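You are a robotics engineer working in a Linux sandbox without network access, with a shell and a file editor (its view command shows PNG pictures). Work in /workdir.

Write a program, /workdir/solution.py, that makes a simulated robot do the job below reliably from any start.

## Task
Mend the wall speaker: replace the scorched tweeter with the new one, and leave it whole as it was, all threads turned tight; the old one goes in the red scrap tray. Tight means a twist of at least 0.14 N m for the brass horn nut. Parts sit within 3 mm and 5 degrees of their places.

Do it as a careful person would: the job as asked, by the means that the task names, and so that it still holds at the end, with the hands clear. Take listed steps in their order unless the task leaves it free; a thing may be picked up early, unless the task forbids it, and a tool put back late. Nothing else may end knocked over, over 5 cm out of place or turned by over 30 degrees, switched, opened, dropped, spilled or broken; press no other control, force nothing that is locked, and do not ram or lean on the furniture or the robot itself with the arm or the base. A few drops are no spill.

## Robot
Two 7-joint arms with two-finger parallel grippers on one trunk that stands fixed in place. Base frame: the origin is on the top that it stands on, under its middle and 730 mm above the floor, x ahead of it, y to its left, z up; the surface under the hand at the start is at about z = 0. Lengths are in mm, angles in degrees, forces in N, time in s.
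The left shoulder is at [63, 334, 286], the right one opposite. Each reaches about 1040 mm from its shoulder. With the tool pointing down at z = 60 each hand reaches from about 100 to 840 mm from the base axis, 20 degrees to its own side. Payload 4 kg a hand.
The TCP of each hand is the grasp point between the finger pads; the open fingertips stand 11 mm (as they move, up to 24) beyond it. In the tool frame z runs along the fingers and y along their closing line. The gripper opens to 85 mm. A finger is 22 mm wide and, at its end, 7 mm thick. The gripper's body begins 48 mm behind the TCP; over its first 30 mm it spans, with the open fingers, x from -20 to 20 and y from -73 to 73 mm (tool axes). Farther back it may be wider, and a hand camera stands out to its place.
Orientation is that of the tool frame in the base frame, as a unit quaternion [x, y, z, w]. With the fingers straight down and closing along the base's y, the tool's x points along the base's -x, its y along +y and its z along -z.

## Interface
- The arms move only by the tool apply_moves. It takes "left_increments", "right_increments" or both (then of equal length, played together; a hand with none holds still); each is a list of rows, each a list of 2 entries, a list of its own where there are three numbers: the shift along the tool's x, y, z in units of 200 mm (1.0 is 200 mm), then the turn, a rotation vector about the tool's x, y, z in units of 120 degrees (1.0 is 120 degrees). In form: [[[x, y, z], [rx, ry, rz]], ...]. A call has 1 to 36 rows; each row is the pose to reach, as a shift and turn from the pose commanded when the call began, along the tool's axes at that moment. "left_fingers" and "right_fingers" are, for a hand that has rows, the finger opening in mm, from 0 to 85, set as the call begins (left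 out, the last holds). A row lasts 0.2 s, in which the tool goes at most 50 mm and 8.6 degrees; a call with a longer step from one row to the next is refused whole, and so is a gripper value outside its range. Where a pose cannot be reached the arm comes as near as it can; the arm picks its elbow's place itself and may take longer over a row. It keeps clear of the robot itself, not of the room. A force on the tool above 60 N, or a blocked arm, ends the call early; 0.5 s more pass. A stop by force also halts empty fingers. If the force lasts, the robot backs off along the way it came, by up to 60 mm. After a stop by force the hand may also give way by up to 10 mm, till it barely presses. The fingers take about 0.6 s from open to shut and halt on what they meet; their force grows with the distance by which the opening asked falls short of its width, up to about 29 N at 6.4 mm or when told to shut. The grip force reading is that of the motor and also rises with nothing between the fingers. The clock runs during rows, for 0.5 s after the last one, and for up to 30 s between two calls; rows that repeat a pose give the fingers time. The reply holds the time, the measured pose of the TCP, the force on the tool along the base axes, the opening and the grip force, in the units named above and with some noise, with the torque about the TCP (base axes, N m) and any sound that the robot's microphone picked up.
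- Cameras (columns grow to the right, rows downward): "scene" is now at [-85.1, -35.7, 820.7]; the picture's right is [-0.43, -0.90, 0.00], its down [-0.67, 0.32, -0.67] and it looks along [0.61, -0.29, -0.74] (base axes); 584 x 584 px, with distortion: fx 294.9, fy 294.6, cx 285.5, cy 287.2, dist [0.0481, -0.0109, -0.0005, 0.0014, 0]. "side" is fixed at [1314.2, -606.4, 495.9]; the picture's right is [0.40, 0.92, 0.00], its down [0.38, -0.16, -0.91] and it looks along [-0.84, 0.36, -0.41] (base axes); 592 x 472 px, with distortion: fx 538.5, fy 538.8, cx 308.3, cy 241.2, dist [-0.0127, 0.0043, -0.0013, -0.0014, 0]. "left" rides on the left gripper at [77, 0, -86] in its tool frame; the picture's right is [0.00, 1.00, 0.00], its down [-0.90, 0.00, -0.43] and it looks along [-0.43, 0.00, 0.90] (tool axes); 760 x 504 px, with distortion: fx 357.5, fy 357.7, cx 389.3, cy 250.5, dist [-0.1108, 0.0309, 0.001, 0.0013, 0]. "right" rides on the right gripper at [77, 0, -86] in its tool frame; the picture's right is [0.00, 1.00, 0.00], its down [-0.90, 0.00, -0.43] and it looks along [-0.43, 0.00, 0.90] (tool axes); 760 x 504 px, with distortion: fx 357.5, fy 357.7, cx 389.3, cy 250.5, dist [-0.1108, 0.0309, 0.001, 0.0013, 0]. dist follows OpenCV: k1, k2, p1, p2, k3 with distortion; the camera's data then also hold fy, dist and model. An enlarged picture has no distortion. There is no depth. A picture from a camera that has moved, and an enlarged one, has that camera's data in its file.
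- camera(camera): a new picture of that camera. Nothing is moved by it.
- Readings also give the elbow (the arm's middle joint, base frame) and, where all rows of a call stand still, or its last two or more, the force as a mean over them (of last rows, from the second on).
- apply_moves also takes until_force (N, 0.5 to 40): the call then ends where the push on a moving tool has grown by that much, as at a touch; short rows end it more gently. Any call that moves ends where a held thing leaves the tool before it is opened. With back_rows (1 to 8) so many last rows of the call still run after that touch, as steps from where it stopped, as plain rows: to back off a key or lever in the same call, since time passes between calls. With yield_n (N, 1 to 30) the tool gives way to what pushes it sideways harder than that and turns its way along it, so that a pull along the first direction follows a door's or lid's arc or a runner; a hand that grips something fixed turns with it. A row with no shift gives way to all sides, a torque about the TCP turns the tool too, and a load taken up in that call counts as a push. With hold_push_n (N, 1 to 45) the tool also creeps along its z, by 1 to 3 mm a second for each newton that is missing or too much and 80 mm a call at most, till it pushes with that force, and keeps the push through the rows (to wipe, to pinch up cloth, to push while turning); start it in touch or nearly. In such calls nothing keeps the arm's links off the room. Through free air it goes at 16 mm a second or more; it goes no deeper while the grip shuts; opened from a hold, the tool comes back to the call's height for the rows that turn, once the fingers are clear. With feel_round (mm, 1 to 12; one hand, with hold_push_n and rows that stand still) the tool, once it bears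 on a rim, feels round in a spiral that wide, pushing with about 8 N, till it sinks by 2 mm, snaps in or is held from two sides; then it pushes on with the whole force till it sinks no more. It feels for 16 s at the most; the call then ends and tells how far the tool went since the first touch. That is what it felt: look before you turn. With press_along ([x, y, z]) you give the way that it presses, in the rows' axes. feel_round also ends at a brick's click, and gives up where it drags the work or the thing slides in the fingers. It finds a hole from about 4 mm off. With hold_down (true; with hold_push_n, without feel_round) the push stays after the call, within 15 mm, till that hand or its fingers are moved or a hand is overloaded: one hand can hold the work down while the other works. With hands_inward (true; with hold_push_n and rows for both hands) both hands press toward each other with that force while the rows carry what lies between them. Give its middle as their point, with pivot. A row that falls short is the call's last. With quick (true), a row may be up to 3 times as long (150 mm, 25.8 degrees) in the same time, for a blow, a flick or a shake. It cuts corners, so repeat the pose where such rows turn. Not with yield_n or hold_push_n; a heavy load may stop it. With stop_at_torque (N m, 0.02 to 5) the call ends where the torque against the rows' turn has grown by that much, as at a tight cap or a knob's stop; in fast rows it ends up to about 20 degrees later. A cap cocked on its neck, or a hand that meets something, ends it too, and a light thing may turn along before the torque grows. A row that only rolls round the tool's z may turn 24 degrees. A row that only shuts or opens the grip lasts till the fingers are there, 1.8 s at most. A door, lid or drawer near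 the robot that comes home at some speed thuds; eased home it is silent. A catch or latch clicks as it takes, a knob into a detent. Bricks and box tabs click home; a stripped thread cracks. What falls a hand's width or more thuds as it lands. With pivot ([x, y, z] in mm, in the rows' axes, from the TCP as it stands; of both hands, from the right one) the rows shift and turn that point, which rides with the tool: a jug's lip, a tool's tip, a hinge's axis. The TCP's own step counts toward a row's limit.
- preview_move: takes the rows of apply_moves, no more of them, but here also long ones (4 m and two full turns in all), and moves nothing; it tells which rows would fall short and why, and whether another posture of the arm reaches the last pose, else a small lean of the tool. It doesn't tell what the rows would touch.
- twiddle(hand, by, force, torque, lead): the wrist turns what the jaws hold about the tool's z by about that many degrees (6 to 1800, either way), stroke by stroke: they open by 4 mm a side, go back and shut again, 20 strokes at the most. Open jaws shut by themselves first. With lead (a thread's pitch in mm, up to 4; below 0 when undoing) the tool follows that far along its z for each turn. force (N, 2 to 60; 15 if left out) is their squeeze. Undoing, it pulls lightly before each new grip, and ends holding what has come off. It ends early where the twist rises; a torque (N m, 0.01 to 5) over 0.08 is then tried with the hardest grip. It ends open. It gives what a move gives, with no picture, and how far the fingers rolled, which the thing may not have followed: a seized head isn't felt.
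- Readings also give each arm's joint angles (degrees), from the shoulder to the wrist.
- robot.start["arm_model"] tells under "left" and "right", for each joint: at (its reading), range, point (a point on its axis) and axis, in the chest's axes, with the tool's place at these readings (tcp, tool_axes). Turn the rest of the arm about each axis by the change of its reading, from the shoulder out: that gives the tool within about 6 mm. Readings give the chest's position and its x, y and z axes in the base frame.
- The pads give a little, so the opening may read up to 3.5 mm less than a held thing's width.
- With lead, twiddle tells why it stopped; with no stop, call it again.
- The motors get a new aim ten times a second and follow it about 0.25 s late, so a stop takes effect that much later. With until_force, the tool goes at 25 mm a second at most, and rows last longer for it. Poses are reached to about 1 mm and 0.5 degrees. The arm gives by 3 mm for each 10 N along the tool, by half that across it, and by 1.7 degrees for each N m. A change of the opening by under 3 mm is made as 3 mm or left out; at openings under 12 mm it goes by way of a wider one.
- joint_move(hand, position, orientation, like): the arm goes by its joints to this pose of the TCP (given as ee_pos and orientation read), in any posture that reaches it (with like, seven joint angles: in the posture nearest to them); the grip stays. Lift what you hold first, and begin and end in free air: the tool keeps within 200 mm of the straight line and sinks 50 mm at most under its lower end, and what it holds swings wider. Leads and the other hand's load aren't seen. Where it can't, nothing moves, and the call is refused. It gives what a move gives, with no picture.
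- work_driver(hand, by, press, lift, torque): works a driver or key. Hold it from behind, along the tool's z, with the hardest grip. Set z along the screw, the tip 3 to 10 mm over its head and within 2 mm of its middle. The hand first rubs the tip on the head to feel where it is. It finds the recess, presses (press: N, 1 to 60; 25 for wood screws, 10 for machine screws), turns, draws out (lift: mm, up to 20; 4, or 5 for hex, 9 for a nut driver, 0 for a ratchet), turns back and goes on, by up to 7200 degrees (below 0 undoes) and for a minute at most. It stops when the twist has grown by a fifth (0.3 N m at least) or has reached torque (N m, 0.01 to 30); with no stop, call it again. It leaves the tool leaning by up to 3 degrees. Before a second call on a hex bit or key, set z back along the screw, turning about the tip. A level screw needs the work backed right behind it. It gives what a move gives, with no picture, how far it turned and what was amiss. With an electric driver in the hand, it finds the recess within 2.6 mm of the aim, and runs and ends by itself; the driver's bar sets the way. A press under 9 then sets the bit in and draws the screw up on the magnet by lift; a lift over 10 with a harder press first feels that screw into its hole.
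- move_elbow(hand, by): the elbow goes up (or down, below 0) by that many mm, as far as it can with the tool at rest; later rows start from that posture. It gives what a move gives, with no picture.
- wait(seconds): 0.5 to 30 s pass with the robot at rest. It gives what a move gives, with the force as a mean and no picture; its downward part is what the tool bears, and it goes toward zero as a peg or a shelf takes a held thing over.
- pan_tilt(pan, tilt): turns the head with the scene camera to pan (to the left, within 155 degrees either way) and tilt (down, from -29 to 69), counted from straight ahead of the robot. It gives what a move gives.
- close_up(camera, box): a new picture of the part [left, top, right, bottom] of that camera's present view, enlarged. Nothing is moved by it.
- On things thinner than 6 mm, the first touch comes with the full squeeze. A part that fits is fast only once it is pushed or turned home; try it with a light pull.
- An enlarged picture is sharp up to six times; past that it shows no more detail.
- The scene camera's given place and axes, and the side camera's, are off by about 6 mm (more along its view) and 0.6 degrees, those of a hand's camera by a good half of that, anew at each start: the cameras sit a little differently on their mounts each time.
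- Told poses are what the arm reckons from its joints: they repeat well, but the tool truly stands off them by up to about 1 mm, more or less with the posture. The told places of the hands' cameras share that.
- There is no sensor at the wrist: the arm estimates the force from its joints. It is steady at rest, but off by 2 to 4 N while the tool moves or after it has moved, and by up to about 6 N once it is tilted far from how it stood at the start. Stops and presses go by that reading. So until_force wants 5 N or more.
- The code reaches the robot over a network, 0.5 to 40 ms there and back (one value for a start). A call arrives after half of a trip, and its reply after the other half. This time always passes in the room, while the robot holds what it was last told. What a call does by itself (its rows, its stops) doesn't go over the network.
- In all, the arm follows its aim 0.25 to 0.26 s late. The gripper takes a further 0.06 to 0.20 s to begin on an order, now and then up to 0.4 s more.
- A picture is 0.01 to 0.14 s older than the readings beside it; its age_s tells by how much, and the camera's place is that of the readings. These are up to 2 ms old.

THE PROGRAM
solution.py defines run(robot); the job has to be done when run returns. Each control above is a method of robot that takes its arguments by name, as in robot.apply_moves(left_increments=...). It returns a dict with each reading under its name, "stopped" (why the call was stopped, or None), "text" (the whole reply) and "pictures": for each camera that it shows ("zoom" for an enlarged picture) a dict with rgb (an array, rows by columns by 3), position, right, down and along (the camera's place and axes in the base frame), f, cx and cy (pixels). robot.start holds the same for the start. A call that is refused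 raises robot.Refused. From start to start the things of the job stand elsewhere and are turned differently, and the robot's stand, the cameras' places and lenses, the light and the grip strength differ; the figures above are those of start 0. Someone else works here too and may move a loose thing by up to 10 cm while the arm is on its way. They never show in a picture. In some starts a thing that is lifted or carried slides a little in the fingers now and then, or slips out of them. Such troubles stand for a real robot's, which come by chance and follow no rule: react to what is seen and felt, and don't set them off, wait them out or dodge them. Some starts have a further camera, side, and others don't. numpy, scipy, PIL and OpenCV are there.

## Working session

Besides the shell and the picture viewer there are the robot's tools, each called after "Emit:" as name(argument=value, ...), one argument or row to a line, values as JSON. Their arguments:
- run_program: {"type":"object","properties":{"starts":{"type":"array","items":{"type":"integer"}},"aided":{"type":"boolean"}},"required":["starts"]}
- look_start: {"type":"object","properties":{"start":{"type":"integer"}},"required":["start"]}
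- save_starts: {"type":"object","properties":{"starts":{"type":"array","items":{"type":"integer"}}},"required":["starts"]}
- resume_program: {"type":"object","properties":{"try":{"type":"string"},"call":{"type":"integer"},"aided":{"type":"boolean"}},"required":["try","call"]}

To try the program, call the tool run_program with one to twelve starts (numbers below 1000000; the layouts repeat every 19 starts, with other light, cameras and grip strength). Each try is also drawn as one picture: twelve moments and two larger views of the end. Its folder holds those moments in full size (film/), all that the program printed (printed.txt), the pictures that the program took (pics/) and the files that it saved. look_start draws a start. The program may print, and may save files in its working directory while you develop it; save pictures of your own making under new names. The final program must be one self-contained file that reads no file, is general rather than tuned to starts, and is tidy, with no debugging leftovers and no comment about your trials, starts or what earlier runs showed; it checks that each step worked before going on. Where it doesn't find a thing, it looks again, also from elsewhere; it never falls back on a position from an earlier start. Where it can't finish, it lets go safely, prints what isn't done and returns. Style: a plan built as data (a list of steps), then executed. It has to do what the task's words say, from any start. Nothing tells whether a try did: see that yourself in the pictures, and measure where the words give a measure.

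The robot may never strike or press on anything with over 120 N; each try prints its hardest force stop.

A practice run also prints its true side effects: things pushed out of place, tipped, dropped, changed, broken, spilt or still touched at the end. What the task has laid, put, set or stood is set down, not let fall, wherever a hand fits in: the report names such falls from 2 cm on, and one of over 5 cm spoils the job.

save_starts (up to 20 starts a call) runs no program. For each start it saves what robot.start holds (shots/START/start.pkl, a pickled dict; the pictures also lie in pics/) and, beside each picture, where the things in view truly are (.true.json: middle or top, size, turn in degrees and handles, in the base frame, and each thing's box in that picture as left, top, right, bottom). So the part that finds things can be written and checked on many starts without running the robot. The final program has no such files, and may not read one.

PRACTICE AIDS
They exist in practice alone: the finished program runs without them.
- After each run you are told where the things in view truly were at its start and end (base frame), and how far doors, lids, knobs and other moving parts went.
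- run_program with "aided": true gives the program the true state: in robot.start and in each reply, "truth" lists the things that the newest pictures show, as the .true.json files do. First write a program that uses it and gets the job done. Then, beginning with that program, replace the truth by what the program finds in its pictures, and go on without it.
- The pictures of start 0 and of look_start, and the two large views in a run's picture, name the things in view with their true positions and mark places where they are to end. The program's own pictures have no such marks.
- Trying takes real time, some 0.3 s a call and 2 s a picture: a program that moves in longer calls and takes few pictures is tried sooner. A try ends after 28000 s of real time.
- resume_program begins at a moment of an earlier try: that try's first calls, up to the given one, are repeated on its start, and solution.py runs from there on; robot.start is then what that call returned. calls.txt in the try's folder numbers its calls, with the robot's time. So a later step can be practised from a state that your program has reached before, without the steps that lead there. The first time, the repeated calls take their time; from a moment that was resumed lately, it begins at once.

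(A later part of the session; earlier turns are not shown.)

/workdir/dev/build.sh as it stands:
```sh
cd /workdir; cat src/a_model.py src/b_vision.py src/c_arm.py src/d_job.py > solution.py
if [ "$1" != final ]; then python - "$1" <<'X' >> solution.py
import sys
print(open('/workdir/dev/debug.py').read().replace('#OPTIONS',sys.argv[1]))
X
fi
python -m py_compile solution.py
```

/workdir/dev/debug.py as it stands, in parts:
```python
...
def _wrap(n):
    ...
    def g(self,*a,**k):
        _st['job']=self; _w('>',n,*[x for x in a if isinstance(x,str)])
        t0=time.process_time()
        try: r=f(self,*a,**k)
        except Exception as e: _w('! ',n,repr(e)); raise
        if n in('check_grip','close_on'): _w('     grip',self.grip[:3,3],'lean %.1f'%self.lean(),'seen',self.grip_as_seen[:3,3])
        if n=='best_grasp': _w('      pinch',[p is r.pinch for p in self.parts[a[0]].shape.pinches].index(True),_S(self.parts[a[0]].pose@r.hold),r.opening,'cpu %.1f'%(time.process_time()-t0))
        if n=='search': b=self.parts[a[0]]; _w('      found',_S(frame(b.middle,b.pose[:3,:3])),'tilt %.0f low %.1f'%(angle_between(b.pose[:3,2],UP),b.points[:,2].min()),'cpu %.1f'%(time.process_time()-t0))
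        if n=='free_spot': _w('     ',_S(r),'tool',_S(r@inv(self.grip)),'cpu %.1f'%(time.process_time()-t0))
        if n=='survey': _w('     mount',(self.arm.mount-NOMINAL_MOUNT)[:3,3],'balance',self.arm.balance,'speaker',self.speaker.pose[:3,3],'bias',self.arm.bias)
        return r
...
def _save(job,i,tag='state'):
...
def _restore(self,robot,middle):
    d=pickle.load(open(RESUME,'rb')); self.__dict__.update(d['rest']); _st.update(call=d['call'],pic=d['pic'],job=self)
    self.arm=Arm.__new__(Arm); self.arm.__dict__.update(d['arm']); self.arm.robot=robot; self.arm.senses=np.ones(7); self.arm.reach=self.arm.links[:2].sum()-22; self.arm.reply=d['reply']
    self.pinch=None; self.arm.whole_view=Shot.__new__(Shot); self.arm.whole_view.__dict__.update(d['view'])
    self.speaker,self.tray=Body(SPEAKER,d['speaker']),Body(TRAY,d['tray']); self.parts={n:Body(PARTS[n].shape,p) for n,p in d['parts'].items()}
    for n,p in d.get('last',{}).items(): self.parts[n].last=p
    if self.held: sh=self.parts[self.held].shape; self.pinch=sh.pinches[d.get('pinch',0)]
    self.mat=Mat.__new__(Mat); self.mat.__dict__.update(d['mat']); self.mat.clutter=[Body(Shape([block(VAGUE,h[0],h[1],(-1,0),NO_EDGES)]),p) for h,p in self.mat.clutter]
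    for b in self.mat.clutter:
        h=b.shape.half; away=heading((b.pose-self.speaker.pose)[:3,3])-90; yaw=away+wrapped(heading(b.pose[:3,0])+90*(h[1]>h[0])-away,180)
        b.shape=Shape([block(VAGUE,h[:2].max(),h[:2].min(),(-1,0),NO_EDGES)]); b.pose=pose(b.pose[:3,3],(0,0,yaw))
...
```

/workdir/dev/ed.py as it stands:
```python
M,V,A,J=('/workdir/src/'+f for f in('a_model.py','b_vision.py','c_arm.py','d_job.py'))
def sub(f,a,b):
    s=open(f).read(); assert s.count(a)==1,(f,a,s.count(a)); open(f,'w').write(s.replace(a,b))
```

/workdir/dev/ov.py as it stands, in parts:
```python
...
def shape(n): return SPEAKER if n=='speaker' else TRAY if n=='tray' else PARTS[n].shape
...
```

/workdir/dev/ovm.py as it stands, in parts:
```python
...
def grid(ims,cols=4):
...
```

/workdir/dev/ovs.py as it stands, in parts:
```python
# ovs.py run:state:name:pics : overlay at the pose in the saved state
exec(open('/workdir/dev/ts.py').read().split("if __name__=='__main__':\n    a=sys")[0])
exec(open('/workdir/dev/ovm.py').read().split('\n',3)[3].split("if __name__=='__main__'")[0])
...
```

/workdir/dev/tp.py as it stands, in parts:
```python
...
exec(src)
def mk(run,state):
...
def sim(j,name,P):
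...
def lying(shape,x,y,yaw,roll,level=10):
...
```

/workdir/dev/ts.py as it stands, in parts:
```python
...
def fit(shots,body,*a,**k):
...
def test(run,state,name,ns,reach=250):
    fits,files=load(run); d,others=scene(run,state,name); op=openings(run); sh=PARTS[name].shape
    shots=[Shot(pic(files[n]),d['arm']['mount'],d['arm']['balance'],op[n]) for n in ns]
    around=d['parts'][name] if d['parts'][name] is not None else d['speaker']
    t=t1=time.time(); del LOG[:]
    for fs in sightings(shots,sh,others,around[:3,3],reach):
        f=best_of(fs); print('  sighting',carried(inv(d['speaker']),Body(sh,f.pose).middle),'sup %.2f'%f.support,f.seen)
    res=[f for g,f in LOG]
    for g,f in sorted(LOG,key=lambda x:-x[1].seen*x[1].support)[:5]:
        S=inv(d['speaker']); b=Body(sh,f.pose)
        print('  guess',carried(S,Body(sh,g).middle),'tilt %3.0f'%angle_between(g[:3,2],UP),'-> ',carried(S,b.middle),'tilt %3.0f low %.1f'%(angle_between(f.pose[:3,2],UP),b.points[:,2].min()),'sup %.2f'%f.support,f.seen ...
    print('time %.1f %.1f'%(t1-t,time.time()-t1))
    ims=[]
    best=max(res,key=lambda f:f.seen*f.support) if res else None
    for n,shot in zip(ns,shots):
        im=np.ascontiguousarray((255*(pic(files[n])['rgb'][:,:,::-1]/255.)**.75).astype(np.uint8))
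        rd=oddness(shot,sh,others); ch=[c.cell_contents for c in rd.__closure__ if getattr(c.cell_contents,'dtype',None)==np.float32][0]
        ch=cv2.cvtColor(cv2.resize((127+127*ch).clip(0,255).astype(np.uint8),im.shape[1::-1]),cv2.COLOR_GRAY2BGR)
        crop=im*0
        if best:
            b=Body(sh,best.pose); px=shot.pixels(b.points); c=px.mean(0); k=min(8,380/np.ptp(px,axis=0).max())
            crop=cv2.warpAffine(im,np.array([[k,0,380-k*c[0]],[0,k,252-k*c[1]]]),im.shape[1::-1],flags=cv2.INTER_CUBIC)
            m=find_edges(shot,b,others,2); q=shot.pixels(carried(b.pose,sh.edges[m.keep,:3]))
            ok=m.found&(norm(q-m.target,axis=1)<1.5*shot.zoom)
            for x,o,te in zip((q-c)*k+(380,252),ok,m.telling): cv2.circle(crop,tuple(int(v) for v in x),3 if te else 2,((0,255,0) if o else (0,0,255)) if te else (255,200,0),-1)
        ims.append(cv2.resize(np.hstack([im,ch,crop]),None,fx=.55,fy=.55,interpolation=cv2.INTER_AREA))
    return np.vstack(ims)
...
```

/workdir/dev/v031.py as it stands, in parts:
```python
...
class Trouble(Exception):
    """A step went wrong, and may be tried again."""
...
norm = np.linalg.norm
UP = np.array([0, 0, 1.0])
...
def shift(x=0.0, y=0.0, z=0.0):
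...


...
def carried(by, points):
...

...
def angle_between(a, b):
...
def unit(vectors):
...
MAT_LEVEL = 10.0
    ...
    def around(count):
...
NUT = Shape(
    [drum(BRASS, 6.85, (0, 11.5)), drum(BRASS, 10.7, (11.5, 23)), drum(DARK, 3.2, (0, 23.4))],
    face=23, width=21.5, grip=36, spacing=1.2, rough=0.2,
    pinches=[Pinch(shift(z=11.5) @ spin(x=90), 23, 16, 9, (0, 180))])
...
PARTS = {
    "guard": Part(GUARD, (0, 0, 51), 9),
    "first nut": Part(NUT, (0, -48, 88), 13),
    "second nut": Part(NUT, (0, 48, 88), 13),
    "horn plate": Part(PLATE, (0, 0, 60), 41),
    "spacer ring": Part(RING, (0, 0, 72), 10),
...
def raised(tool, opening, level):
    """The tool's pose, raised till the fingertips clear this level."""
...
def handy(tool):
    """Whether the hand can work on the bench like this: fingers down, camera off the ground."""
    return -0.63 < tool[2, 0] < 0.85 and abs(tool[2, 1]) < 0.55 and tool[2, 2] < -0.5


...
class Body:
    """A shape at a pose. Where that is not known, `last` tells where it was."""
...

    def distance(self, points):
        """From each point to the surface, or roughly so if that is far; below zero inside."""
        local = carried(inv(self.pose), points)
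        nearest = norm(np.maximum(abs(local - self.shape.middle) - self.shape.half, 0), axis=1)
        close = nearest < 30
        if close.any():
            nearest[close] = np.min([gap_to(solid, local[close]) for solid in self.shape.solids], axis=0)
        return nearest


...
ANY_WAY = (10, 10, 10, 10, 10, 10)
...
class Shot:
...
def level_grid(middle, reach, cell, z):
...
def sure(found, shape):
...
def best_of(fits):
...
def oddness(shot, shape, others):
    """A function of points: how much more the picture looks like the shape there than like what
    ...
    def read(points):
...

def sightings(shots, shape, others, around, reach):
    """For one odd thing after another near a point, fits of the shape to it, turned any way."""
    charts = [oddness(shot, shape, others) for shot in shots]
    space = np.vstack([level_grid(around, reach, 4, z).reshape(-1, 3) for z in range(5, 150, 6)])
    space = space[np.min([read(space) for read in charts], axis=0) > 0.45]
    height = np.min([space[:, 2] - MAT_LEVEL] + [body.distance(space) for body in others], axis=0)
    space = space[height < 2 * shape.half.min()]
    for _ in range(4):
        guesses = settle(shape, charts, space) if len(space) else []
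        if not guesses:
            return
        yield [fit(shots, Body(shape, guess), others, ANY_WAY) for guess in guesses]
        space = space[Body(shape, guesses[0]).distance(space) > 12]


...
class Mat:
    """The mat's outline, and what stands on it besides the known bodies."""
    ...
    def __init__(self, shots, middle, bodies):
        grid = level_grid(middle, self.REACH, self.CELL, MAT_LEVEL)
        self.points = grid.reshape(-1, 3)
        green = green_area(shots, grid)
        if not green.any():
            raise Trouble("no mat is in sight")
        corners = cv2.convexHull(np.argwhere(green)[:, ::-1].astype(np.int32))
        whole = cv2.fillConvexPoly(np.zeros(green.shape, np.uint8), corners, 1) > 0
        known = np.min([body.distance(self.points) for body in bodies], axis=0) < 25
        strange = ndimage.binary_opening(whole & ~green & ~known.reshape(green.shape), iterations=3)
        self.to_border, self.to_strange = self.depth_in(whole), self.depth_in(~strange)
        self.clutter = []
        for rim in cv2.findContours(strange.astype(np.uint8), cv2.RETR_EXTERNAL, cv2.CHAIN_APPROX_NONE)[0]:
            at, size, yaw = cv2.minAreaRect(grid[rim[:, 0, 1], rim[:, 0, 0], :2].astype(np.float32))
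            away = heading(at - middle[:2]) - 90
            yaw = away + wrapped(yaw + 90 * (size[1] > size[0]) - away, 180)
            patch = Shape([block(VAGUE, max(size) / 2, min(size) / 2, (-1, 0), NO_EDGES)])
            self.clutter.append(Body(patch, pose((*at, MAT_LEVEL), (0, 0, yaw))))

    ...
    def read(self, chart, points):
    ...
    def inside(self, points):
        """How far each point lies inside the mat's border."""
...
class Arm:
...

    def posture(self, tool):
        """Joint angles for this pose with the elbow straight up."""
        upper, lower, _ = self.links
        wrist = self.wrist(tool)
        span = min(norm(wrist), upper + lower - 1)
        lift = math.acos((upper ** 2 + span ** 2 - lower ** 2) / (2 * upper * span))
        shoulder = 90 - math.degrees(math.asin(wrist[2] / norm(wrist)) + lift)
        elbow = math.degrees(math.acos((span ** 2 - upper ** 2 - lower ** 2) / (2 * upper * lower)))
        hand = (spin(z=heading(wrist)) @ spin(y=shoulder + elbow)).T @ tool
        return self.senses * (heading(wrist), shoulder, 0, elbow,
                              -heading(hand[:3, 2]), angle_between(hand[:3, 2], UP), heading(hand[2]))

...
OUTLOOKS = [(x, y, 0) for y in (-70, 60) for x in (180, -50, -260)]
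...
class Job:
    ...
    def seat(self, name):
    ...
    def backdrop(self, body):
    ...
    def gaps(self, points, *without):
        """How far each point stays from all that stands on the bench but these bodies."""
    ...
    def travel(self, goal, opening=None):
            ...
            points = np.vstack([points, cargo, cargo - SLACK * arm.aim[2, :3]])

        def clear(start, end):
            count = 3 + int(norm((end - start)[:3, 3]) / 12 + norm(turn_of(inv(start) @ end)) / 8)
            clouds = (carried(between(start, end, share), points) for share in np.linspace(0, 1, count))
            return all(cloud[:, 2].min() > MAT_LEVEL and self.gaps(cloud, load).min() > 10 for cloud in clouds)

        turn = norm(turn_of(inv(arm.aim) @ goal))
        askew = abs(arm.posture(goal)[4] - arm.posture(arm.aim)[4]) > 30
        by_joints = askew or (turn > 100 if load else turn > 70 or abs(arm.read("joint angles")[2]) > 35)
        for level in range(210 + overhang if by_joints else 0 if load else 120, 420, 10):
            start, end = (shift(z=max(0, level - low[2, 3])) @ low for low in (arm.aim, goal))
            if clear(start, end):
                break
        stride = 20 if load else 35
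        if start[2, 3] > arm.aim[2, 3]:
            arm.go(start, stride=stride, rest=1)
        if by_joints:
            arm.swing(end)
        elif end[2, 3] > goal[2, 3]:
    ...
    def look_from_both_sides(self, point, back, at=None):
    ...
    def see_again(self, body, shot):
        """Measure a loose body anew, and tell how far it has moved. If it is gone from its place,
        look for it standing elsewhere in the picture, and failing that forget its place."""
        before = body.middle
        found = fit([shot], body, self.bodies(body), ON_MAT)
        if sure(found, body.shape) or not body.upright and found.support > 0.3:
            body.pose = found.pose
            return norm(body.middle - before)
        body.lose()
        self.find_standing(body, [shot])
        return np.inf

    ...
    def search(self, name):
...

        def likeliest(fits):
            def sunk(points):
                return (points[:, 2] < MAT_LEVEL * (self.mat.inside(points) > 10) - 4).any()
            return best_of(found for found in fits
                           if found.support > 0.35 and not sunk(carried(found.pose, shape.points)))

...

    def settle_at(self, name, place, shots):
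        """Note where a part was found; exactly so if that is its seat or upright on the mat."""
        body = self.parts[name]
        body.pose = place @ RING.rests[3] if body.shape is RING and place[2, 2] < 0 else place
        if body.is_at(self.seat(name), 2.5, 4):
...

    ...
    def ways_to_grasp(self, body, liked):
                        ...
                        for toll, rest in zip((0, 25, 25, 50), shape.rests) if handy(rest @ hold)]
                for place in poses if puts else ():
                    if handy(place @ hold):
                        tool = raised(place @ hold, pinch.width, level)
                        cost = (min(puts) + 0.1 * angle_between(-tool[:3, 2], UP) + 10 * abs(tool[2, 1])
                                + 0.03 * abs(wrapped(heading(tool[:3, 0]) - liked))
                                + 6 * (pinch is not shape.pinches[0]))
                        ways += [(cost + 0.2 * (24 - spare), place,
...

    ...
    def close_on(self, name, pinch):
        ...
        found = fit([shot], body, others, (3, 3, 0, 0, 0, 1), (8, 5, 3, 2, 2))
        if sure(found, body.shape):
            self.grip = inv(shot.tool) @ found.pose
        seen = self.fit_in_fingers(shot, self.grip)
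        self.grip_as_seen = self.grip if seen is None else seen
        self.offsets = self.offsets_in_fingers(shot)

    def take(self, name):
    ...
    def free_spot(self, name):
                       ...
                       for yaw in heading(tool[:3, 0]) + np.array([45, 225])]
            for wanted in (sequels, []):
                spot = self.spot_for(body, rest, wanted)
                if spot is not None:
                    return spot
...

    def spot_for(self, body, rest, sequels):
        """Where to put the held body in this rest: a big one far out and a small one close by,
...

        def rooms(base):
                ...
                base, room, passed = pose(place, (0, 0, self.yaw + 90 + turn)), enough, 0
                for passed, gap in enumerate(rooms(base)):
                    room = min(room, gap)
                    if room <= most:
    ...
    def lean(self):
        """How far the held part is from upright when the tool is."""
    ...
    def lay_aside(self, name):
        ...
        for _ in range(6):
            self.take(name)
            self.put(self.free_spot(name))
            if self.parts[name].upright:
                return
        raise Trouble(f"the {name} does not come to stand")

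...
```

View /workdir/pics/ov.png

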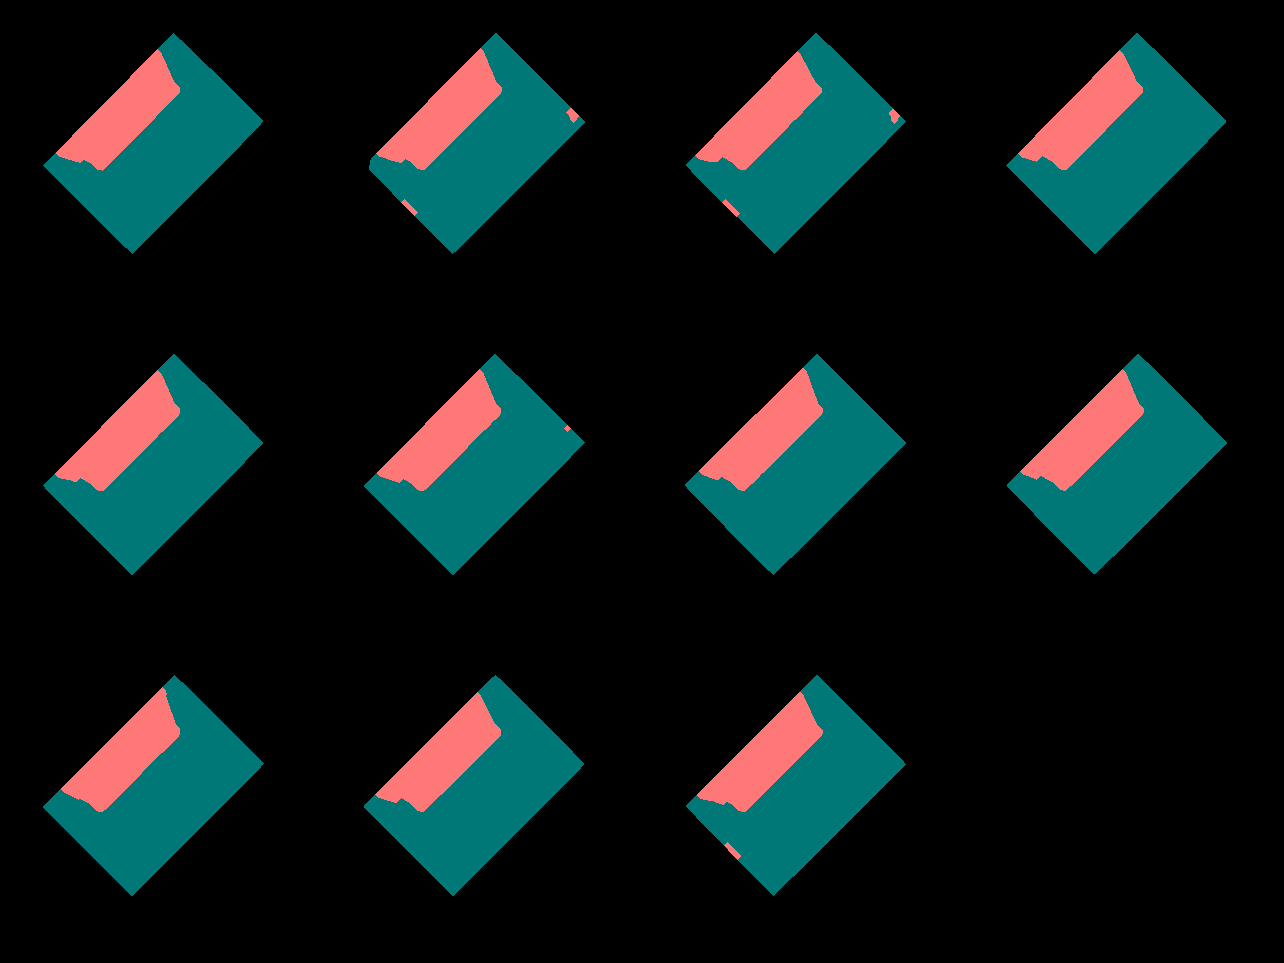

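```bash
cd /workdir && cat > /tmp/e.py <<'X'
exec(open('dev/ed.py').read())
sub(M,"return -0.63 < tool[2, 0] < 0.85 and abs(tool[2, 1]) < 0.55 and tool[2, 2] < -0.5","return -0.63 < tool[2, 0] and abs(tool[2, 1]) < 0.55 and tool[2, 2] < -0.49")
# vision
sub(V,'''def sightings(shots, shape, others, around, reach):
    """For one odd thing after another near a point, fits of the shape to it, turned any way."""
    charts = [oddness(shot, shape, others) for shot in shots]
    space = np.vstack([level_grid(around, reach, 4, z).reshape(-1, 3) for z in range(5, 150, 6)])
''','''def sightings(shots, shape, others, ground):
    """For one odd thing after another over these points, fits of the shape to it, turned any way."""
    charts = [oddness(shot, shape, others) for shot in shots]
    space = np.vstack([ground + z * UP for z in range(5, 150, 6)])
''')
sub(V,"~known.reshape(green.shape), iterations=3)","~known.reshape(green.shape), iterations=6)")
sub(V,"        self.points = grid.reshape(-1, 3)\n","        self.middle, self.points = middle, grid.reshape(-1, 3)\n")
sub(V,'''    def distance(self, points):
        """From each point to the strange things''','''    def open_ground(self, around, reach):
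        """Points about a place that lie on or near the mat, neither in nor behind a strange thing."""
        points = level_grid(around, reach, self.CELL, 0).reshape(-1, 3)
        way = [self.read(self.to_strange, self.middle + share * (points - self.middle))
               for share in np.linspace(0.2, 1, 9)]
        return points[(self.inside(points) > -150) & (np.min(way, axis=0) > -15)]

    def distance(self, points):
        """From each point to the strange things''')
# arm
sub(A,'''    def posture(self, tool):''','''    def lifted(self, tool, level):
        """A pose raised to this level at least, and drawn in if that takes it out of reach."""
        high = shift(z=max(0, level - tool[2, 3])) @ tool
        wrist = self.wrist(high)
        return shift(*min(0, self.reach - norm(wrist)) * unit(wrist * (1, 1, 0))) @ high

    def sway(self, tool):
        """How far the tool leans to the side of the arm."""
        return 90 - angle_between(tool[:3, 2], np.cross(UP, unit(self.wrist(tool) * (1, 1, 0))))

    def posture(self, tool):''')
# job
sub(J,"askew = abs(arm.posture(goal)[4] - arm.posture(arm.aim)[4]) > 30","askew = abs(arm.sway(goal) - arm.sway(arm.aim)) > 38")
sub(J,"start, end = (shift(z=max(0, level - low[2, 3])) @ low for low in (arm.aim, goal))","start, end = arm.lifted(arm.aim, level), arm.lifted(goal, level)")
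sub(J,'''        if sure(found, body.shape) or not body.upright and found.support > 0.3:
            body.pose = found.pose
            return norm(body.middle - before)
''','''        if sure(found, body.shape):
            body.pose = found.pose
            return norm(body.middle - before)
        if not body.upright and oddness(shot, body.shape, self.backdrop(body))(body.points).mean() > 0.3:
            return 0
''')
s=open(J).read()
a=s.index("        def likeliest(fits):"); b=s.index("    def settle_at(")
s=s[:a]+'''        def rests(found):
            points = carried(found.pose, shape.points)
            above = points[:, 2] - MAT_LEVEL * (self.mat.inside(points) > 0)
            sunk = (above < -4) & (abs(self.mat.inside(points)) > 10)
            return not sunk.any() and min(above.min(), self.gaps(points, body).min()) < 12

        def likeliest(fits):
            return best_of(found for found in fits if found.support > 0.35 and rests(found))

        def leads(shots, place):
            """What may be the part: the clear sightings first, then the doubtful ones."""
            seated = [fit(shots, Body(shape, self.seat(name) @ shift(z=height)), others, ANY_WAY)
                      for height in (0, PARTS[name].entry)]
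            doubtful = []
            for fits in chain([seated], sightings(shots, shape, others, self.mat.open_ground(place, 260))):
                found = likeliest(fits)
                if found and sure(found, shape):
                    yield found
                elif found and fits is not seated:
                    doubtful.append(found)
            yield from sorted(doubtful, key=lambda found: -found.seen * found.support)

        for place in (body.last * (1, 1, 0), *carried(self.speaker.pose, OUTLOOKS)):
            for lead in leads(self.look_from_both_sides(place, 250), place):
                glimpse = Body(shape, lead.pose)
                close = self.look_from_both_sides(glimpse.middle, 110 + shape.radius, glimpse.points)
                ground = self.mat.open_ground(glimpse.middle, shape.radius + 20)
                found = likeliest([*next(sightings(close, shape, others, ground), []),
                                   fit(close, glimpse, others, ANY_WAY)])
                if found and sure(found, shape):
                    return self.settle_at(name, found.pose, close)
        raise Trouble(f"the {name} is not to be seen")

'''+s[b:]
open(J,'w').write(s)
sub(J,'''                for place in poses if puts else ():
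                    if handy(place @ hold):
                        tool = raised(place @ hold, pinch.width, level)
''','''                for place, aside in product(poses if puts else (), (0, 6, -6)):
                    if handy(place @ hold):
                        tool = raised(place @ hold @ shift(x=aside), pinch.width, level)
''')
sub(J,"+ 6 * (pinch is not shape.pinches[0]))","+ 6 * (pinch is not shape.pinches[0]) + abs(aside))")
sub(J,'''            for wanted in (sequels, []):
                spot = self.spot_for(body, rest, wanted)
''','''            for wanted, sway in ((sequels, 20), (sequels, 90), ([], 90)):
                spot = self.spot_for(body, rest, wanted, sway)
''')
sub(J,"def spot_for(self, body, rest, sequels):","def spot_for(self, body, rest, sequels, sway):")
sub(J,'''                for passed, gap in enumerate(rooms(base)):
''','''                if abs(self.arm.sway(base @ now)) > sway:
                    continue
                for passed, gap in enumerate(rooms(base)):
''')
sub(J,'''        self.take(name)
        if self.lean() > 8 or self.pinch is not self.parts[name].shape.pinches[0]:
''','''        self.take(name)
        off_centre = abs((self.grip @ self.pinch.frame)[0, 3])
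        if self.lean() > 8 or off_centre > 4 or self.pinch is not self.parts[name].shape.pinches[0]:
''')
s=open('dev/debug.py').read()
s=s.replace("self.mat.__dict__.update(d['mat']);","self.mat.middle=d['speaker'][:3,3]; self.mat.__dict__.update(d['mat']);")
s=s.replace("        t0=time.process_time()\n","        t0=time.process_time()\n        if n=='search': _save(self,_st['i'],'srch')\n")
open('dev/debug.py','w').write(s)
s=open('dev/ts.py').read()
s=s.replace("sightings(shots,sh,others,around[:3,3],reach)","sightings(shots,sh,others,mat.open_ground(around[:3,3],reach))").replace("    t=t1=time","    mat=Mat.__new__(Mat); mat.middle=d['speaker'][:3,3]; mat.__dict__.update(d['mat'])\n    if d['last'][name] is not None and d['parts'][name] is None: around=shift(*d['last'][name])\n    t=t1=time")
open('dev/ts.py','w').write(s)
X
python /tmp/e.py && sh dev/build.sh "" && cat > /tmp/t2.py <<'X'
exec(open('/workdir/dev/tp.py').read())
TW=PARTS['new tweeter'].shape
j=mk('031_start107','state_12_c361')
sim(j,'first nut',lying(NUT,-48.5,-96.5,98.4,90))
j=mk('031_start103','state_02_c39')
for a in ((-382,-160,0,0),(-318,2,0,0),(-375,6,0,0),(-118,-145,0,0),(-52,-144,0,0),(-265,-60,30,66),(-265,-60,120,66),(-265,-60,-60,66),(-330,-60,30,66)): sim(j,'new tweeter',lying(TW,*a))
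X
time python /tmp/t2.py 2>&1 | grep -v '^>'
```

```text
### first nut [-60.1 -98.2 20.4 y98.4 t0.0 90.0]
      pinch 1 [-47.1 -107.3 37.9 y-81.6 t-5.0 -0.0] 47 cpu 7.8
      [75.7 -117.6 20.4 y150.0 t0.0 -90.0] tool [78.3 -132.4 38.6 y150.0 t55.0 0.0] cpu 2.8
      pinch 0 [65.8 -134.8 36.4 y-120.0 t-10.0 -0.0] 46 cpu 0.2
      [78.2 -103.6 20.4 y30.0 t0.0 90.0] tool [88.1 -120.7 36.4 y-60.0 t-10.0 -0.0] cpu 0.3
      pinch 0 [90.8 -125.3 37.1 y-60.0 t-30.0 0.0] 46 cpu 0.1
      [73.5 -114.3 10.0 y-120.0 t0.0 0.0] tool [87.9 -122.7 35.1 y150.0 t60.0 0.0] cpu 9.2
### new tweeter [-382.0 -160.0 10.0 y0.0 t0.0 0.0]
      pinch 0 [-374.6 -152.6 38.1 y-135.0 t60.0 0.0] 76 cpu 0.2
      [55.3 -143.2 10.0 y-120.0 t0.0 0.0] tool [64.4 -148.5 38.1 y150.0 t60.0 0.0] cpu 8.8
### new tweeter [-318.0 2.0 10.0 y0.0 t0.0 0.0]
      pinch 0 [-313.5 4.6 43.3 y-150.0 t25.0 0.0] 76 cpu 0.1
      [104.6 -123.2 10.0 y-60.0 t0.0 0.0] tool [109.2 -120.5 43.3 y-150.0 t25.0 0.0] cpu 3.5
### new tweeter [-375.0 6.0 10.0 y0.0 t0.0 0.0]
      pinch 0 [-369.0 9.5 41.9 y-150.0 t35.0 0.0] 76 cpu 0.1
      [99.7 -118.2 10.0 y-60.0 t0.0 0.0] tool [105.7 -114.8 41.9 y-150.0 t35.0 0.0] cpu 2.4
### new tweeter [-118.0 -145.0 10.0 y0.0 t0.0 0.0]
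      pinch 0 [-117.3 -142.6 46.4 y-105.0 t10.0 0.0] 76 cpu 0.1
      [65.2 -143.2 10.0 y180.0 t0.0 0.0] tool [65.2 -145.7 46.4 y90.0 t10.0 0.0] cpu 2.2
### new tweeter [-52.0 -144.0 10.0 y0.0 t0.0 0.0]
      pinch 0 [-52.3 -142.7 47.2 y-75.0 t5.0 0.0] 76 cpu 0.2
      [65.2 -143.2 10.0 y-0.0 t0.0 0.0] tool [65.2 -141.8 47.2 y-90.0 t5.0 0.0] cpu 1.1
### new tweeter [-273.7 -45.0 27.7 y30.0 t0.0 66.0]
!  best_grasp Trouble('the hand cannot get at the new tweeter')
### new tweeter [-280.0 -68.7 27.7 y120.0 t0.0 66.0]
      pinch 0 [-258.0 -53.9 46.8 y-164.1 t29.3 -13.7] 76 cpu 0.1
      [99.7 -118.2 10.0 y120.0 t0.0 0.0] tool [105.7 -114.8 41.9 y30.0 t-35.0 0.0] cpu 2.2
### new tweeter [-250.0 -51.3 27.7 y-60.0 t0.0 66.0]
      pinch 0 [-263.1 -58.9 47.8 y-150.0 t24.0 -0.0] 76 cpu 0.1
      [76.0 -96.2 35.8 y30.0 t0.0 90.0] tool [87.0 -115.3 47.9 y-60.0 t-0.0 -0.0] cpu 0.1
      pinch 0 [90.0 -120.5 46.3 y-60.0 t-30.0 0.0] 76 cpu 0.0
      [89.8 -118.3 10.0 y-90.0 t0.0 0.0] tool [100.3 -118.3 38.1 y-180.0 t60.0 0.0] cpu 7.9
### new tweeter [-338.7 -45.0 27.7 y30.0 t0.0 66.0]
!  best_grasp Trouble('the hand cannot get at the new tweeter')
real	0m50.475s
user	0m50.555s
sys	0m0.065s
```

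```bash
cd /workdir; ls; wc -l src/*; cat src/a_model.py
```

```text
__pycache__
dev
pics
runs
shots
solution.py
src
src_027
start0
  364 src/a_model.py
  348 src/b_vision.py
  158 src/c_arm.py
  739 src/d_job.py
 1609 total
"""Replace the scorched tweeter of a wall speaker.

Every thing of the job is modelled as a few coloured blocks and drums. The models serve to find
the things in the pictures of the hand camera, to measure how a part sits in the fingers and to
keep the hand clear of its surroundings. Lengths are in mm, angles in degrees; a pose is a
4 x 4 matrix in the base frame.
"""
import math
from collections import namedtuple
from contextlib import suppress
from functools import lru_cache
from itertools import chain, product

import cv2
import numpy as np
from scipy import ndimage
from scipy.optimize import least_squares
from scipy.spatial.transform import Rotation


class Trouble(Exception):
    """A step went wrong, and may be tried again."""


# ---------------------------------------------------------------------------------------- poses

inv = np.linalg.inv
norm = np.linalg.norm
UP = np.array([0, 0, 1.0])


def pose(at=(0, 0, 0), turn=(0, 0, 0)):
    """The pose with this position and this rotation vector."""
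    result = np.eye(4)
    result[:3, :3] = Rotation.from_rotvec(np.array(turn, float), degrees=True).as_matrix()
    result[:3, 3] = at
    return result


def frame(at, axes):
    result = pose(at)
    result[:3, :3] = Rotation.from_matrix(axes).as_matrix()
    return result


def shift(x=0.0, y=0.0, z=0.0):
    return pose((x, y, z))


def spin(x=0.0, y=0.0, z=0.0):
    return pose(turn=(x, y, z))


def carried(by, points):
    return np.asarray(points, float) @ by[:3, :3].T + by[:3, 3]


def turn_of(matrix):
    return Rotation.from_matrix(matrix[:3, :3]).as_rotvec(degrees=True)


def heading(vector):
    return math.degrees(math.atan2(vector[1], vector[0]))


def wrapped(angle, period=360):
    return (angle + period / 2) % period - period / 2


def angle_between(a, b):
    return math.degrees(math.acos(np.clip(a @ b, -1, 1)))


def between(start, goal, share):
    """The pose that lies this share of the way from start to goal."""
    step = inv(start) @ goal
    return start @ pose(share * step[:3, 3], share * turn_of(step))


def aimed(point, yaw, tilt=0, back=0):
    """The tool pointing down at a point from `back` away, with its x along the heading `yaw`
    and its fingers tilted that way by `tilt`."""
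    return shift(*point) @ spin(z=yaw) @ spin(x=180) @ spin(y=tilt) @ shift(z=-back)


def unit(vectors):
    return vectors / np.maximum(norm(vectors, axis=-1, keepdims=True), 1e-9)


# --------------------------------------------------------------------------------------- shapes

MAT_LEVEL = 10.0
GREEN, WHITE, SILVER, GREY = (82, 104, 95), (200, 200, 200), (230, 235, 245), (100, 102, 108)
DARK, RED, BROWN, WOOD = (46, 46, 50), (170, 48, 46), (100, 58, 30), (195, 162, 120)
BRASS, YELLOW, CREAM = (180, 140, 42), (188, 162, 74), (215, 215, 205)
PALETTE = (GREEN, WHITE, SILVER, GREY, DARK, RED, BROWN, WOOD, BRASS, YELLOW, CREAM)
VAGUE = (np.nan,) * 3
NO_EDGES, TOP_EDGES, ALL_EDGES = range(3)
WALL_LINES = 36

Solid = namedtuple("Solid", "colour middle half round bore edges")


def block(colour, x, y, z, edges=ALL_EDGES):
    """A box; a single number for x or y means that far to either side."""
    spans = np.array([(-s, s) if np.isscalar(s) else sorted(s) for s in (x, y, z)], float)
    return Solid(colour, spans.mean(1), np.ptp(spans, axis=1) / 2, False, 0, edges)


def drum(colour, radius, z, at=(0, 0), bore=0, edges=ALL_EDGES):
    half = np.array([radius, radius, (z[1] - z[0]) / 2])
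    return Solid(colour, np.array([*at, np.mean(z)]), half, True, bore, edges)


def outline(solid, spacing):
    """Points along the edges of a solid, each followed by the direction of its edge and by the
    normal of the curved wall, for those that are an edge only when seen at a graze."""
    def along(axis):
        count = math.ceil(2 * solid.half[axis] / spacing)
        return (2 * np.arange(count) + 1) / count - 1

    def around(count):
        return [(math.cos(t), math.sin(t)) for t in np.linspace(0, 2 * np.pi, count, False)]

    rows = []
    levels = (1, -1) if solid.edges != TOP_EDGES else (1,)
    if solid.round:
        for radius in filter(None, (solid.half[0], solid.bore)):
            rows += [(radius * c, radius * s, k * solid.half[2], -s, c, 0, 0, 0, 0)
                     for c, s in around(max(14, int(6.3 * radius / spacing))) for k in levels]
        if solid.edges == ALL_EDGES:
            rows += [(*solid.half * (c, s, t), 0, 0, 1, c, s, 0)
                     for c, s in around(WALL_LINES) for t in along(2)]
    else:
        for axis in (0, 1, 2)[:1 + len(levels)]:
            for t, signs in product(along(axis), product((1.0, -1.0), repeat=2)):
                point = np.insert(signs, axis, t)
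                if axis == 2 or point[2] in levels:
                    rows.append((*point * solid.half, *np.eye(3)[axis], 0, 0, 0))
    return np.array(rows) + np.pad(solid.middle, (0, 6))


def sharp(edges):
    return edges[~edges[:, 6:].any(1), :3]


# A place to hold a part by: its frame, the width between the pads, how far the TCP stays back
# from it, how far below it the fingertips may go and the headings that the tool may have.
Pinch = namedtuple("Pinch", "frame width back limit yaws")


class Shape:
    """Solids about an origin under their middle. `face` is the height of what shows from above,
    `period` the turn after which the shape looks the same (0 if it is round), `width` its size
    between the fingers and `grip` the height of the TCP in the usual pinch; `pinches` are further
    ones. The true edges may be off those of the model by `rough`. `rests` are the poses in which
    it can lie: upright, on either side and upside down."""

    def __init__(self, solids, face=0, period=0, width=0, grip=0, pinches=(), spacing=3, rough=0.0):
        self.solids, self.face, self.period = solids, face, period
        self.width, self.grip, self.rough = width, grip, rough
        self.pinches = [Pinch(shift(z=face - 6), width, grip - face + 6, face - 7.5, (-90,)), *pinches]
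        self.points = np.vstack([sharp(outline(s._replace(edges=ALL_EDGES), 8)) for s in solids])
        traced = [outline(s, spacing) for s in solids if s.edges != NO_EDGES]
        self.edges = np.vstack(traced) if traced else None
        self.radius = norm(self.points[:, :2], axis=1).max()
        self.middle = (self.points.min(0) + self.points.max(0)) / 2
        self.half = self.points.max(0) - self.middle
        bulk = max(solid.half.prod() for solid in solids)
        self.colours = {solid.colour for solid in solids if solid.half.prod() > bulk / 4} - {VAGUE}
        rolls = [spin(y=roll) if period else spin(x=roll) for roll in (0, 90, -90, 180)]
        self.rests = [shift(*-carried(roll, self.middle)[:2], -carried(roll, self.points)[:, 2].min()) @ roll
                      for roll in rolls]

    def column(self, rest):
        """Points that fill the space through which the shape is lowered into this rest."""
        plan = carried(rest, self.points)[:, :2]
        radius = norm(plan, axis=1).max()
        spans = [np.linspace(-side, side, 2 + int(side / 7)) for side in abs(plan).max(0)]
        points = np.stack(np.meshgrid(*spans, np.arange(0, 91, 15)), axis=-1).reshape(-1, 3)
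        points[:, :2] *= radius / np.maximum(norm(points[:, :2], axis=1), radius)[:, None]
        return points


def tweeter(flange, dome):
    return Shape([drum(GREY, 19.5, (0, 16)), drum(flange, 25.8, (16, 28)),
                  drum(DARK, 14.7, (28, 33)), drum(dome, 12, (33, 34.5), edges=TOP_EDGES),
                  drum(dome, 6, (34.5, 38), edges=NO_EDGES)],
                 face=28, width=52, grip=38, spacing=2)


SIDES = (-1, 1)
WOOFER = (-120, 0)
SPEAKER = Shape(
    [block(VAGUE, (-193, 57), 85, (0, 48), NO_EDGES), block(WHITE, (-193, 57), 85, (48, 60), TOP_EDGES),
     drum(DARK, 61.15, (60, 62.3), WOOFER, 56, TOP_EDGES), drum(DARK, 57, (59, 60), WOOFER, 0, NO_EDGES),
     drum(YELLOW, 45, (59, 59.5), WOOFER, 0, TOP_EDGES), drum(DARK, 14, (59, 60), WOOFER, 0, NO_EDGES)]
    + [drum(DARK, 3.7, (59, 60), (18 * i, 70.3 * j), 0, TOP_EDGES) for i in SIDES for j in SIDES]
    + [drum(VAGUE, 3, (60, 101), (0, 48 * j), 0, NO_EDGES) for j in SIDES],
    face=60, period=360, spacing=6)
TRAY_FLOOR = 4
TRAY = Shape(
    [block(RED, 57, 47, (3, TRAY_FLOOR), NO_EDGES)]
    + [block(RED, (56 * i, 59.5 * i), 43, (3, 31), TOP_EDGES) for i in SIDES]
    + [block(RED, 53, (46 * j, 49.5 * j), (3, 31), TOP_EDGES) for j in SIDES],
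    face=25, period=180, spacing=5, rough=1)
GUARD = Shape(
    [block(DARK, 26.5, 75.7, (66.8, 72.8)), block(GREY, 21.4, 68, (72.7, 74.3), NO_EDGES),
     block(GREY, 16, 68, (72.7, 74.3), TOP_EDGES)]
    + [block(DARK, 24, (65.5 * j, 74.5 * j), (9, 66.8)) for j in SIDES]
    + [drum(DARK, 3, (0, 9), (18 * i, 70.3 * j), 0, NO_EDGES) for i in SIDES for j in SIDES],
    face=73, period=180, width=54, grip=75, rough=0.25,
    pinches=[Pinch(shift(0, 70, 25), 9, 17, 23, (0, 180))])
PLATE = Shape(
    [block(DARK, 27, 58.8, (23, 28)), drum(DARK, 25.6, (28, 39)), drum(VAGUE, 14, (22.9, 39), edges=NO_EDGES)]
    + [block(DARK, 27, (37 * j, 58.8 * j), (0, 23), NO_EDGES) for j in SIDES]
    + [block(DARK, (26 * i, 27 * i), (37 * j, 58.8 * j), (0, 23)) for i in SIDES for j in SIDES],
    face=28, period=180, width=54, grip=38, spacing=2, rough=0.1,
    pinches=[Pinch(shift(z=34), 51, 15.5, 4.5, (0, 45, -45, -90)), Pinch(shift(0, 48, 8), 22, 16, 7, (0, 180))])
NUT = Shape(
    [drum(BRASS, 6.85, (0, 11.5)), drum(BRASS, 10.7, (11.5, 23)), drum(DARK, 3.2, (0, 23.4))],
    face=23, width=21.5, grip=36, spacing=1.2, rough=0.2,
    pinches=[Pinch(shift(z=11.5) @ spin(x=90), 23, 16, 9, (0, 180))])
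RING = Shape([drum(RED, 25.8, (0, 11), bore=16)], face=11, width=52, grip=21, spacing=2)

# `seat` is where a part's origin lies in the speaker's frame once it is fitted, `entry` how far
# above that it first meets its hole or stud.
Part = namedtuple("Part", "shape seat entry")
PARTS = {
    "guard": Part(GUARD, (0, 0, 51), 9),
    "first nut": Part(NUT, (0, -48, 88), 13),
    "second nut": Part(NUT, (0, 48, 88), 13),
    "horn plate": Part(PLATE, (0, 0, 60), 41),
    "spacer ring": Part(RING, (0, 0, 72), 10),
    "old tweeter": Part(tweeter(BROWN, DARK), (0, 0, 44), 16),
    "new tweeter": Part(tweeter(SILVER, CREAM), (0, 0, 44), 16),
}


def fingertip(opening):
    """How far the fingertips stand beyond the TCP."""
    return 24 - 13 * (opening / 85) ** 2


def lowest_tip(tool, opening):
    """The height of the lowest corner of the fingertips."""
    return carried(tool, (0, 0, fingertip(opening)))[2] - abs(tool[2, :2]) @ (11, opening / 2 + 7)


def raised(tool, opening, level):
    """The tool's pose, raised till the fingertips clear this level."""
    return shift(z=max(0, level - lowest_tip(tool, opening))) @ tool


def holding(pinch, yaw, tilt):
    """The tool's pose in the frame of the part that it pinches; tilted, it goes a little deeper."""
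    back = min(pinch.back, max(pinch.back - abs(tilt) / 7, fingertip(pinch.width) - 7))
    return pinch.frame @ raised(aimed((0, 0, 0), yaw, tilt, back), pinch.width, -pinch.limit)


def handy(tool):
    """Whether the hand can work on the bench like this: fingers down, camera off the ground."""
    return -0.63 < tool[2, 0] and abs(tool[2, 1]) < 0.55 and tool[2, 2] < -0.49


@lru_cache(maxsize=None)
def hand_shape(opening):
    """The gripper, its camera and the wrist in the tool frame."""
    gap, tip = opening / 2, fingertip(opening)
    boxes = [(38, 45, (-330, -88)), (20, 45, (-90, -60)), ((-56, -30), 20, (-130, -78)),
             ((38, 102), 20, (-130, -72)), ((35, 82), 50, (-170, -130))]
    for j in SIDES:
        boxes += [(11, (j * gap, j * (gap + 7)), (tip - 40, tip)),
                  (11, (j * gap, j * (gap + 14)), (tip - 40, tip - 10)),
                  (15, (j * gap, j * (gap + 30)), (-48, tip - 36)),
                  (20, (j * (gap + 8), j * (62 + gap / 4)), (-78, -40))]
    return Shape([block(VAGUE, *box, NO_EDGES) for box in boxes])


class Body:
    """A shape at a pose. Where that is not known, `last` tells where it was."""

    def __init__(self, shape, place=None):
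        self.shape, self.pose, self.last = shape, place, None

    def lose(self):
        if self.pose is not None:
            self.last, self.pose = self.middle, None

    @property
    def upright(self):
        return angle_between(self.pose[:3, 2], UP) < 5

    @property
    def points(self):
        return carried(self.pose, self.shape.points)

    @property
    def middle(self):
        return carried(self.pose, self.shape.middle)

    def is_at(self, place, distance, angle):
        """Whether the body lies within this distance and this angle of a pose."""
        error = inv(place) @ self.pose
        return (norm(carried(error, self.shape.middle) - self.shape.middle) < distance
                and angle_between(error[:3, 2], UP) < angle
                and (not self.shape.period or abs(wrapped(heading(error[:3, 0]), self.shape.period)) < angle))

    def distance(self, points):
        """From each point to the surface, or roughly so if that is far; below zero inside."""
        local = carried(inv(self.pose), points)
        nearest = norm(np.maximum(abs(local - self.shape.middle) - self.shape.half, 0), axis=1)
        close = nearest < 30
        if close.any():
            nearest[close] = np.min([gap_to(solid, local[close]) for solid in self.shape.solids], axis=0)
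        return nearest


def gap_to(solid, points):
    beyond = abs(points - solid.middle) - solid.half
    if solid.round:
        beyond = np.column_stack([norm((points - solid.middle)[:, :2], axis=1) - solid.half[0], beyond[:, 2]])
    return norm(np.maximum(beyond, 0), axis=1) + np.minimum(beyond.max(1), 0)


def through_circle(start, rays, radius):
    """Where rays enter and leave an upright cylinder about the origin."""
    a = (rays[:, :2] ** 2).sum(1)
    b = rays[:, :2] @ start[:2]
    square = b * b - a * (start[:2] @ start[:2] - radius ** 2)
    root = np.sqrt(np.maximum(square, 0))
    return np.where(square > 0, (-b - root) / a, np.inf), (-b + root) / a


def cast(eye, targets, bodies):
    """How far the rays from the eye through the targets go, the colour that they meet and how
    well it is lit. Of two solids with much the same surface the later one shows."""
    depth, light = np.full(len(targets), np.inf), np.ones(len(targets))
    colour = np.tile(np.array(GREEN, float), (len(targets), 1))
    for body in bodies:
        rays = unit(targets - eye) @ body.pose[:3, :3] + 1e-9
        for solid in body.shape.solids:
            start = carried(inv(body.pose), eye) - solid.middle
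            near = (-np.sign(rays) * solid.half - start) / rays
            far = (np.sign(rays) * solid.half - start) / rays
            enter, leave = near.max(1), far.min(1)
            normal = -np.sign(rays) * (near == enter[:, None])
            if solid.round:
                wall, out = through_circle(start, rays, solid.half[0])
                enter, leave = np.maximum(wall, near[:, 2]), np.minimum(out, far[:, 2])
                outward = np.ones(len(rays))
                if solid.bore:
                    into, across = through_circle(start, rays, solid.bore)
                    hollow = (into <= enter) & (enter <= across)
                    enter, outward = np.where(hollow, across, enter), np.where(hollow, -1, 1)
                radial = unit((start + np.minimum(enter, 1e6)[:, None] * rays) * (1, 1, 0))
                normal = np.where((enter > near[:, 2])[:, None], radial * outward[:, None],
                                  -np.sign(rays) * (0, 0, 1))
            hit = (0 < enter) & (enter < leave) & (enter < depth + 0.9)
            depth[hit], colour[hit] = enter[hit], solid.colour
            light[hit] = 0.6 + 0.4 * np.maximum(normal[hit] @ body.pose[2, :3], 0)
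    return depth, colour, light
```

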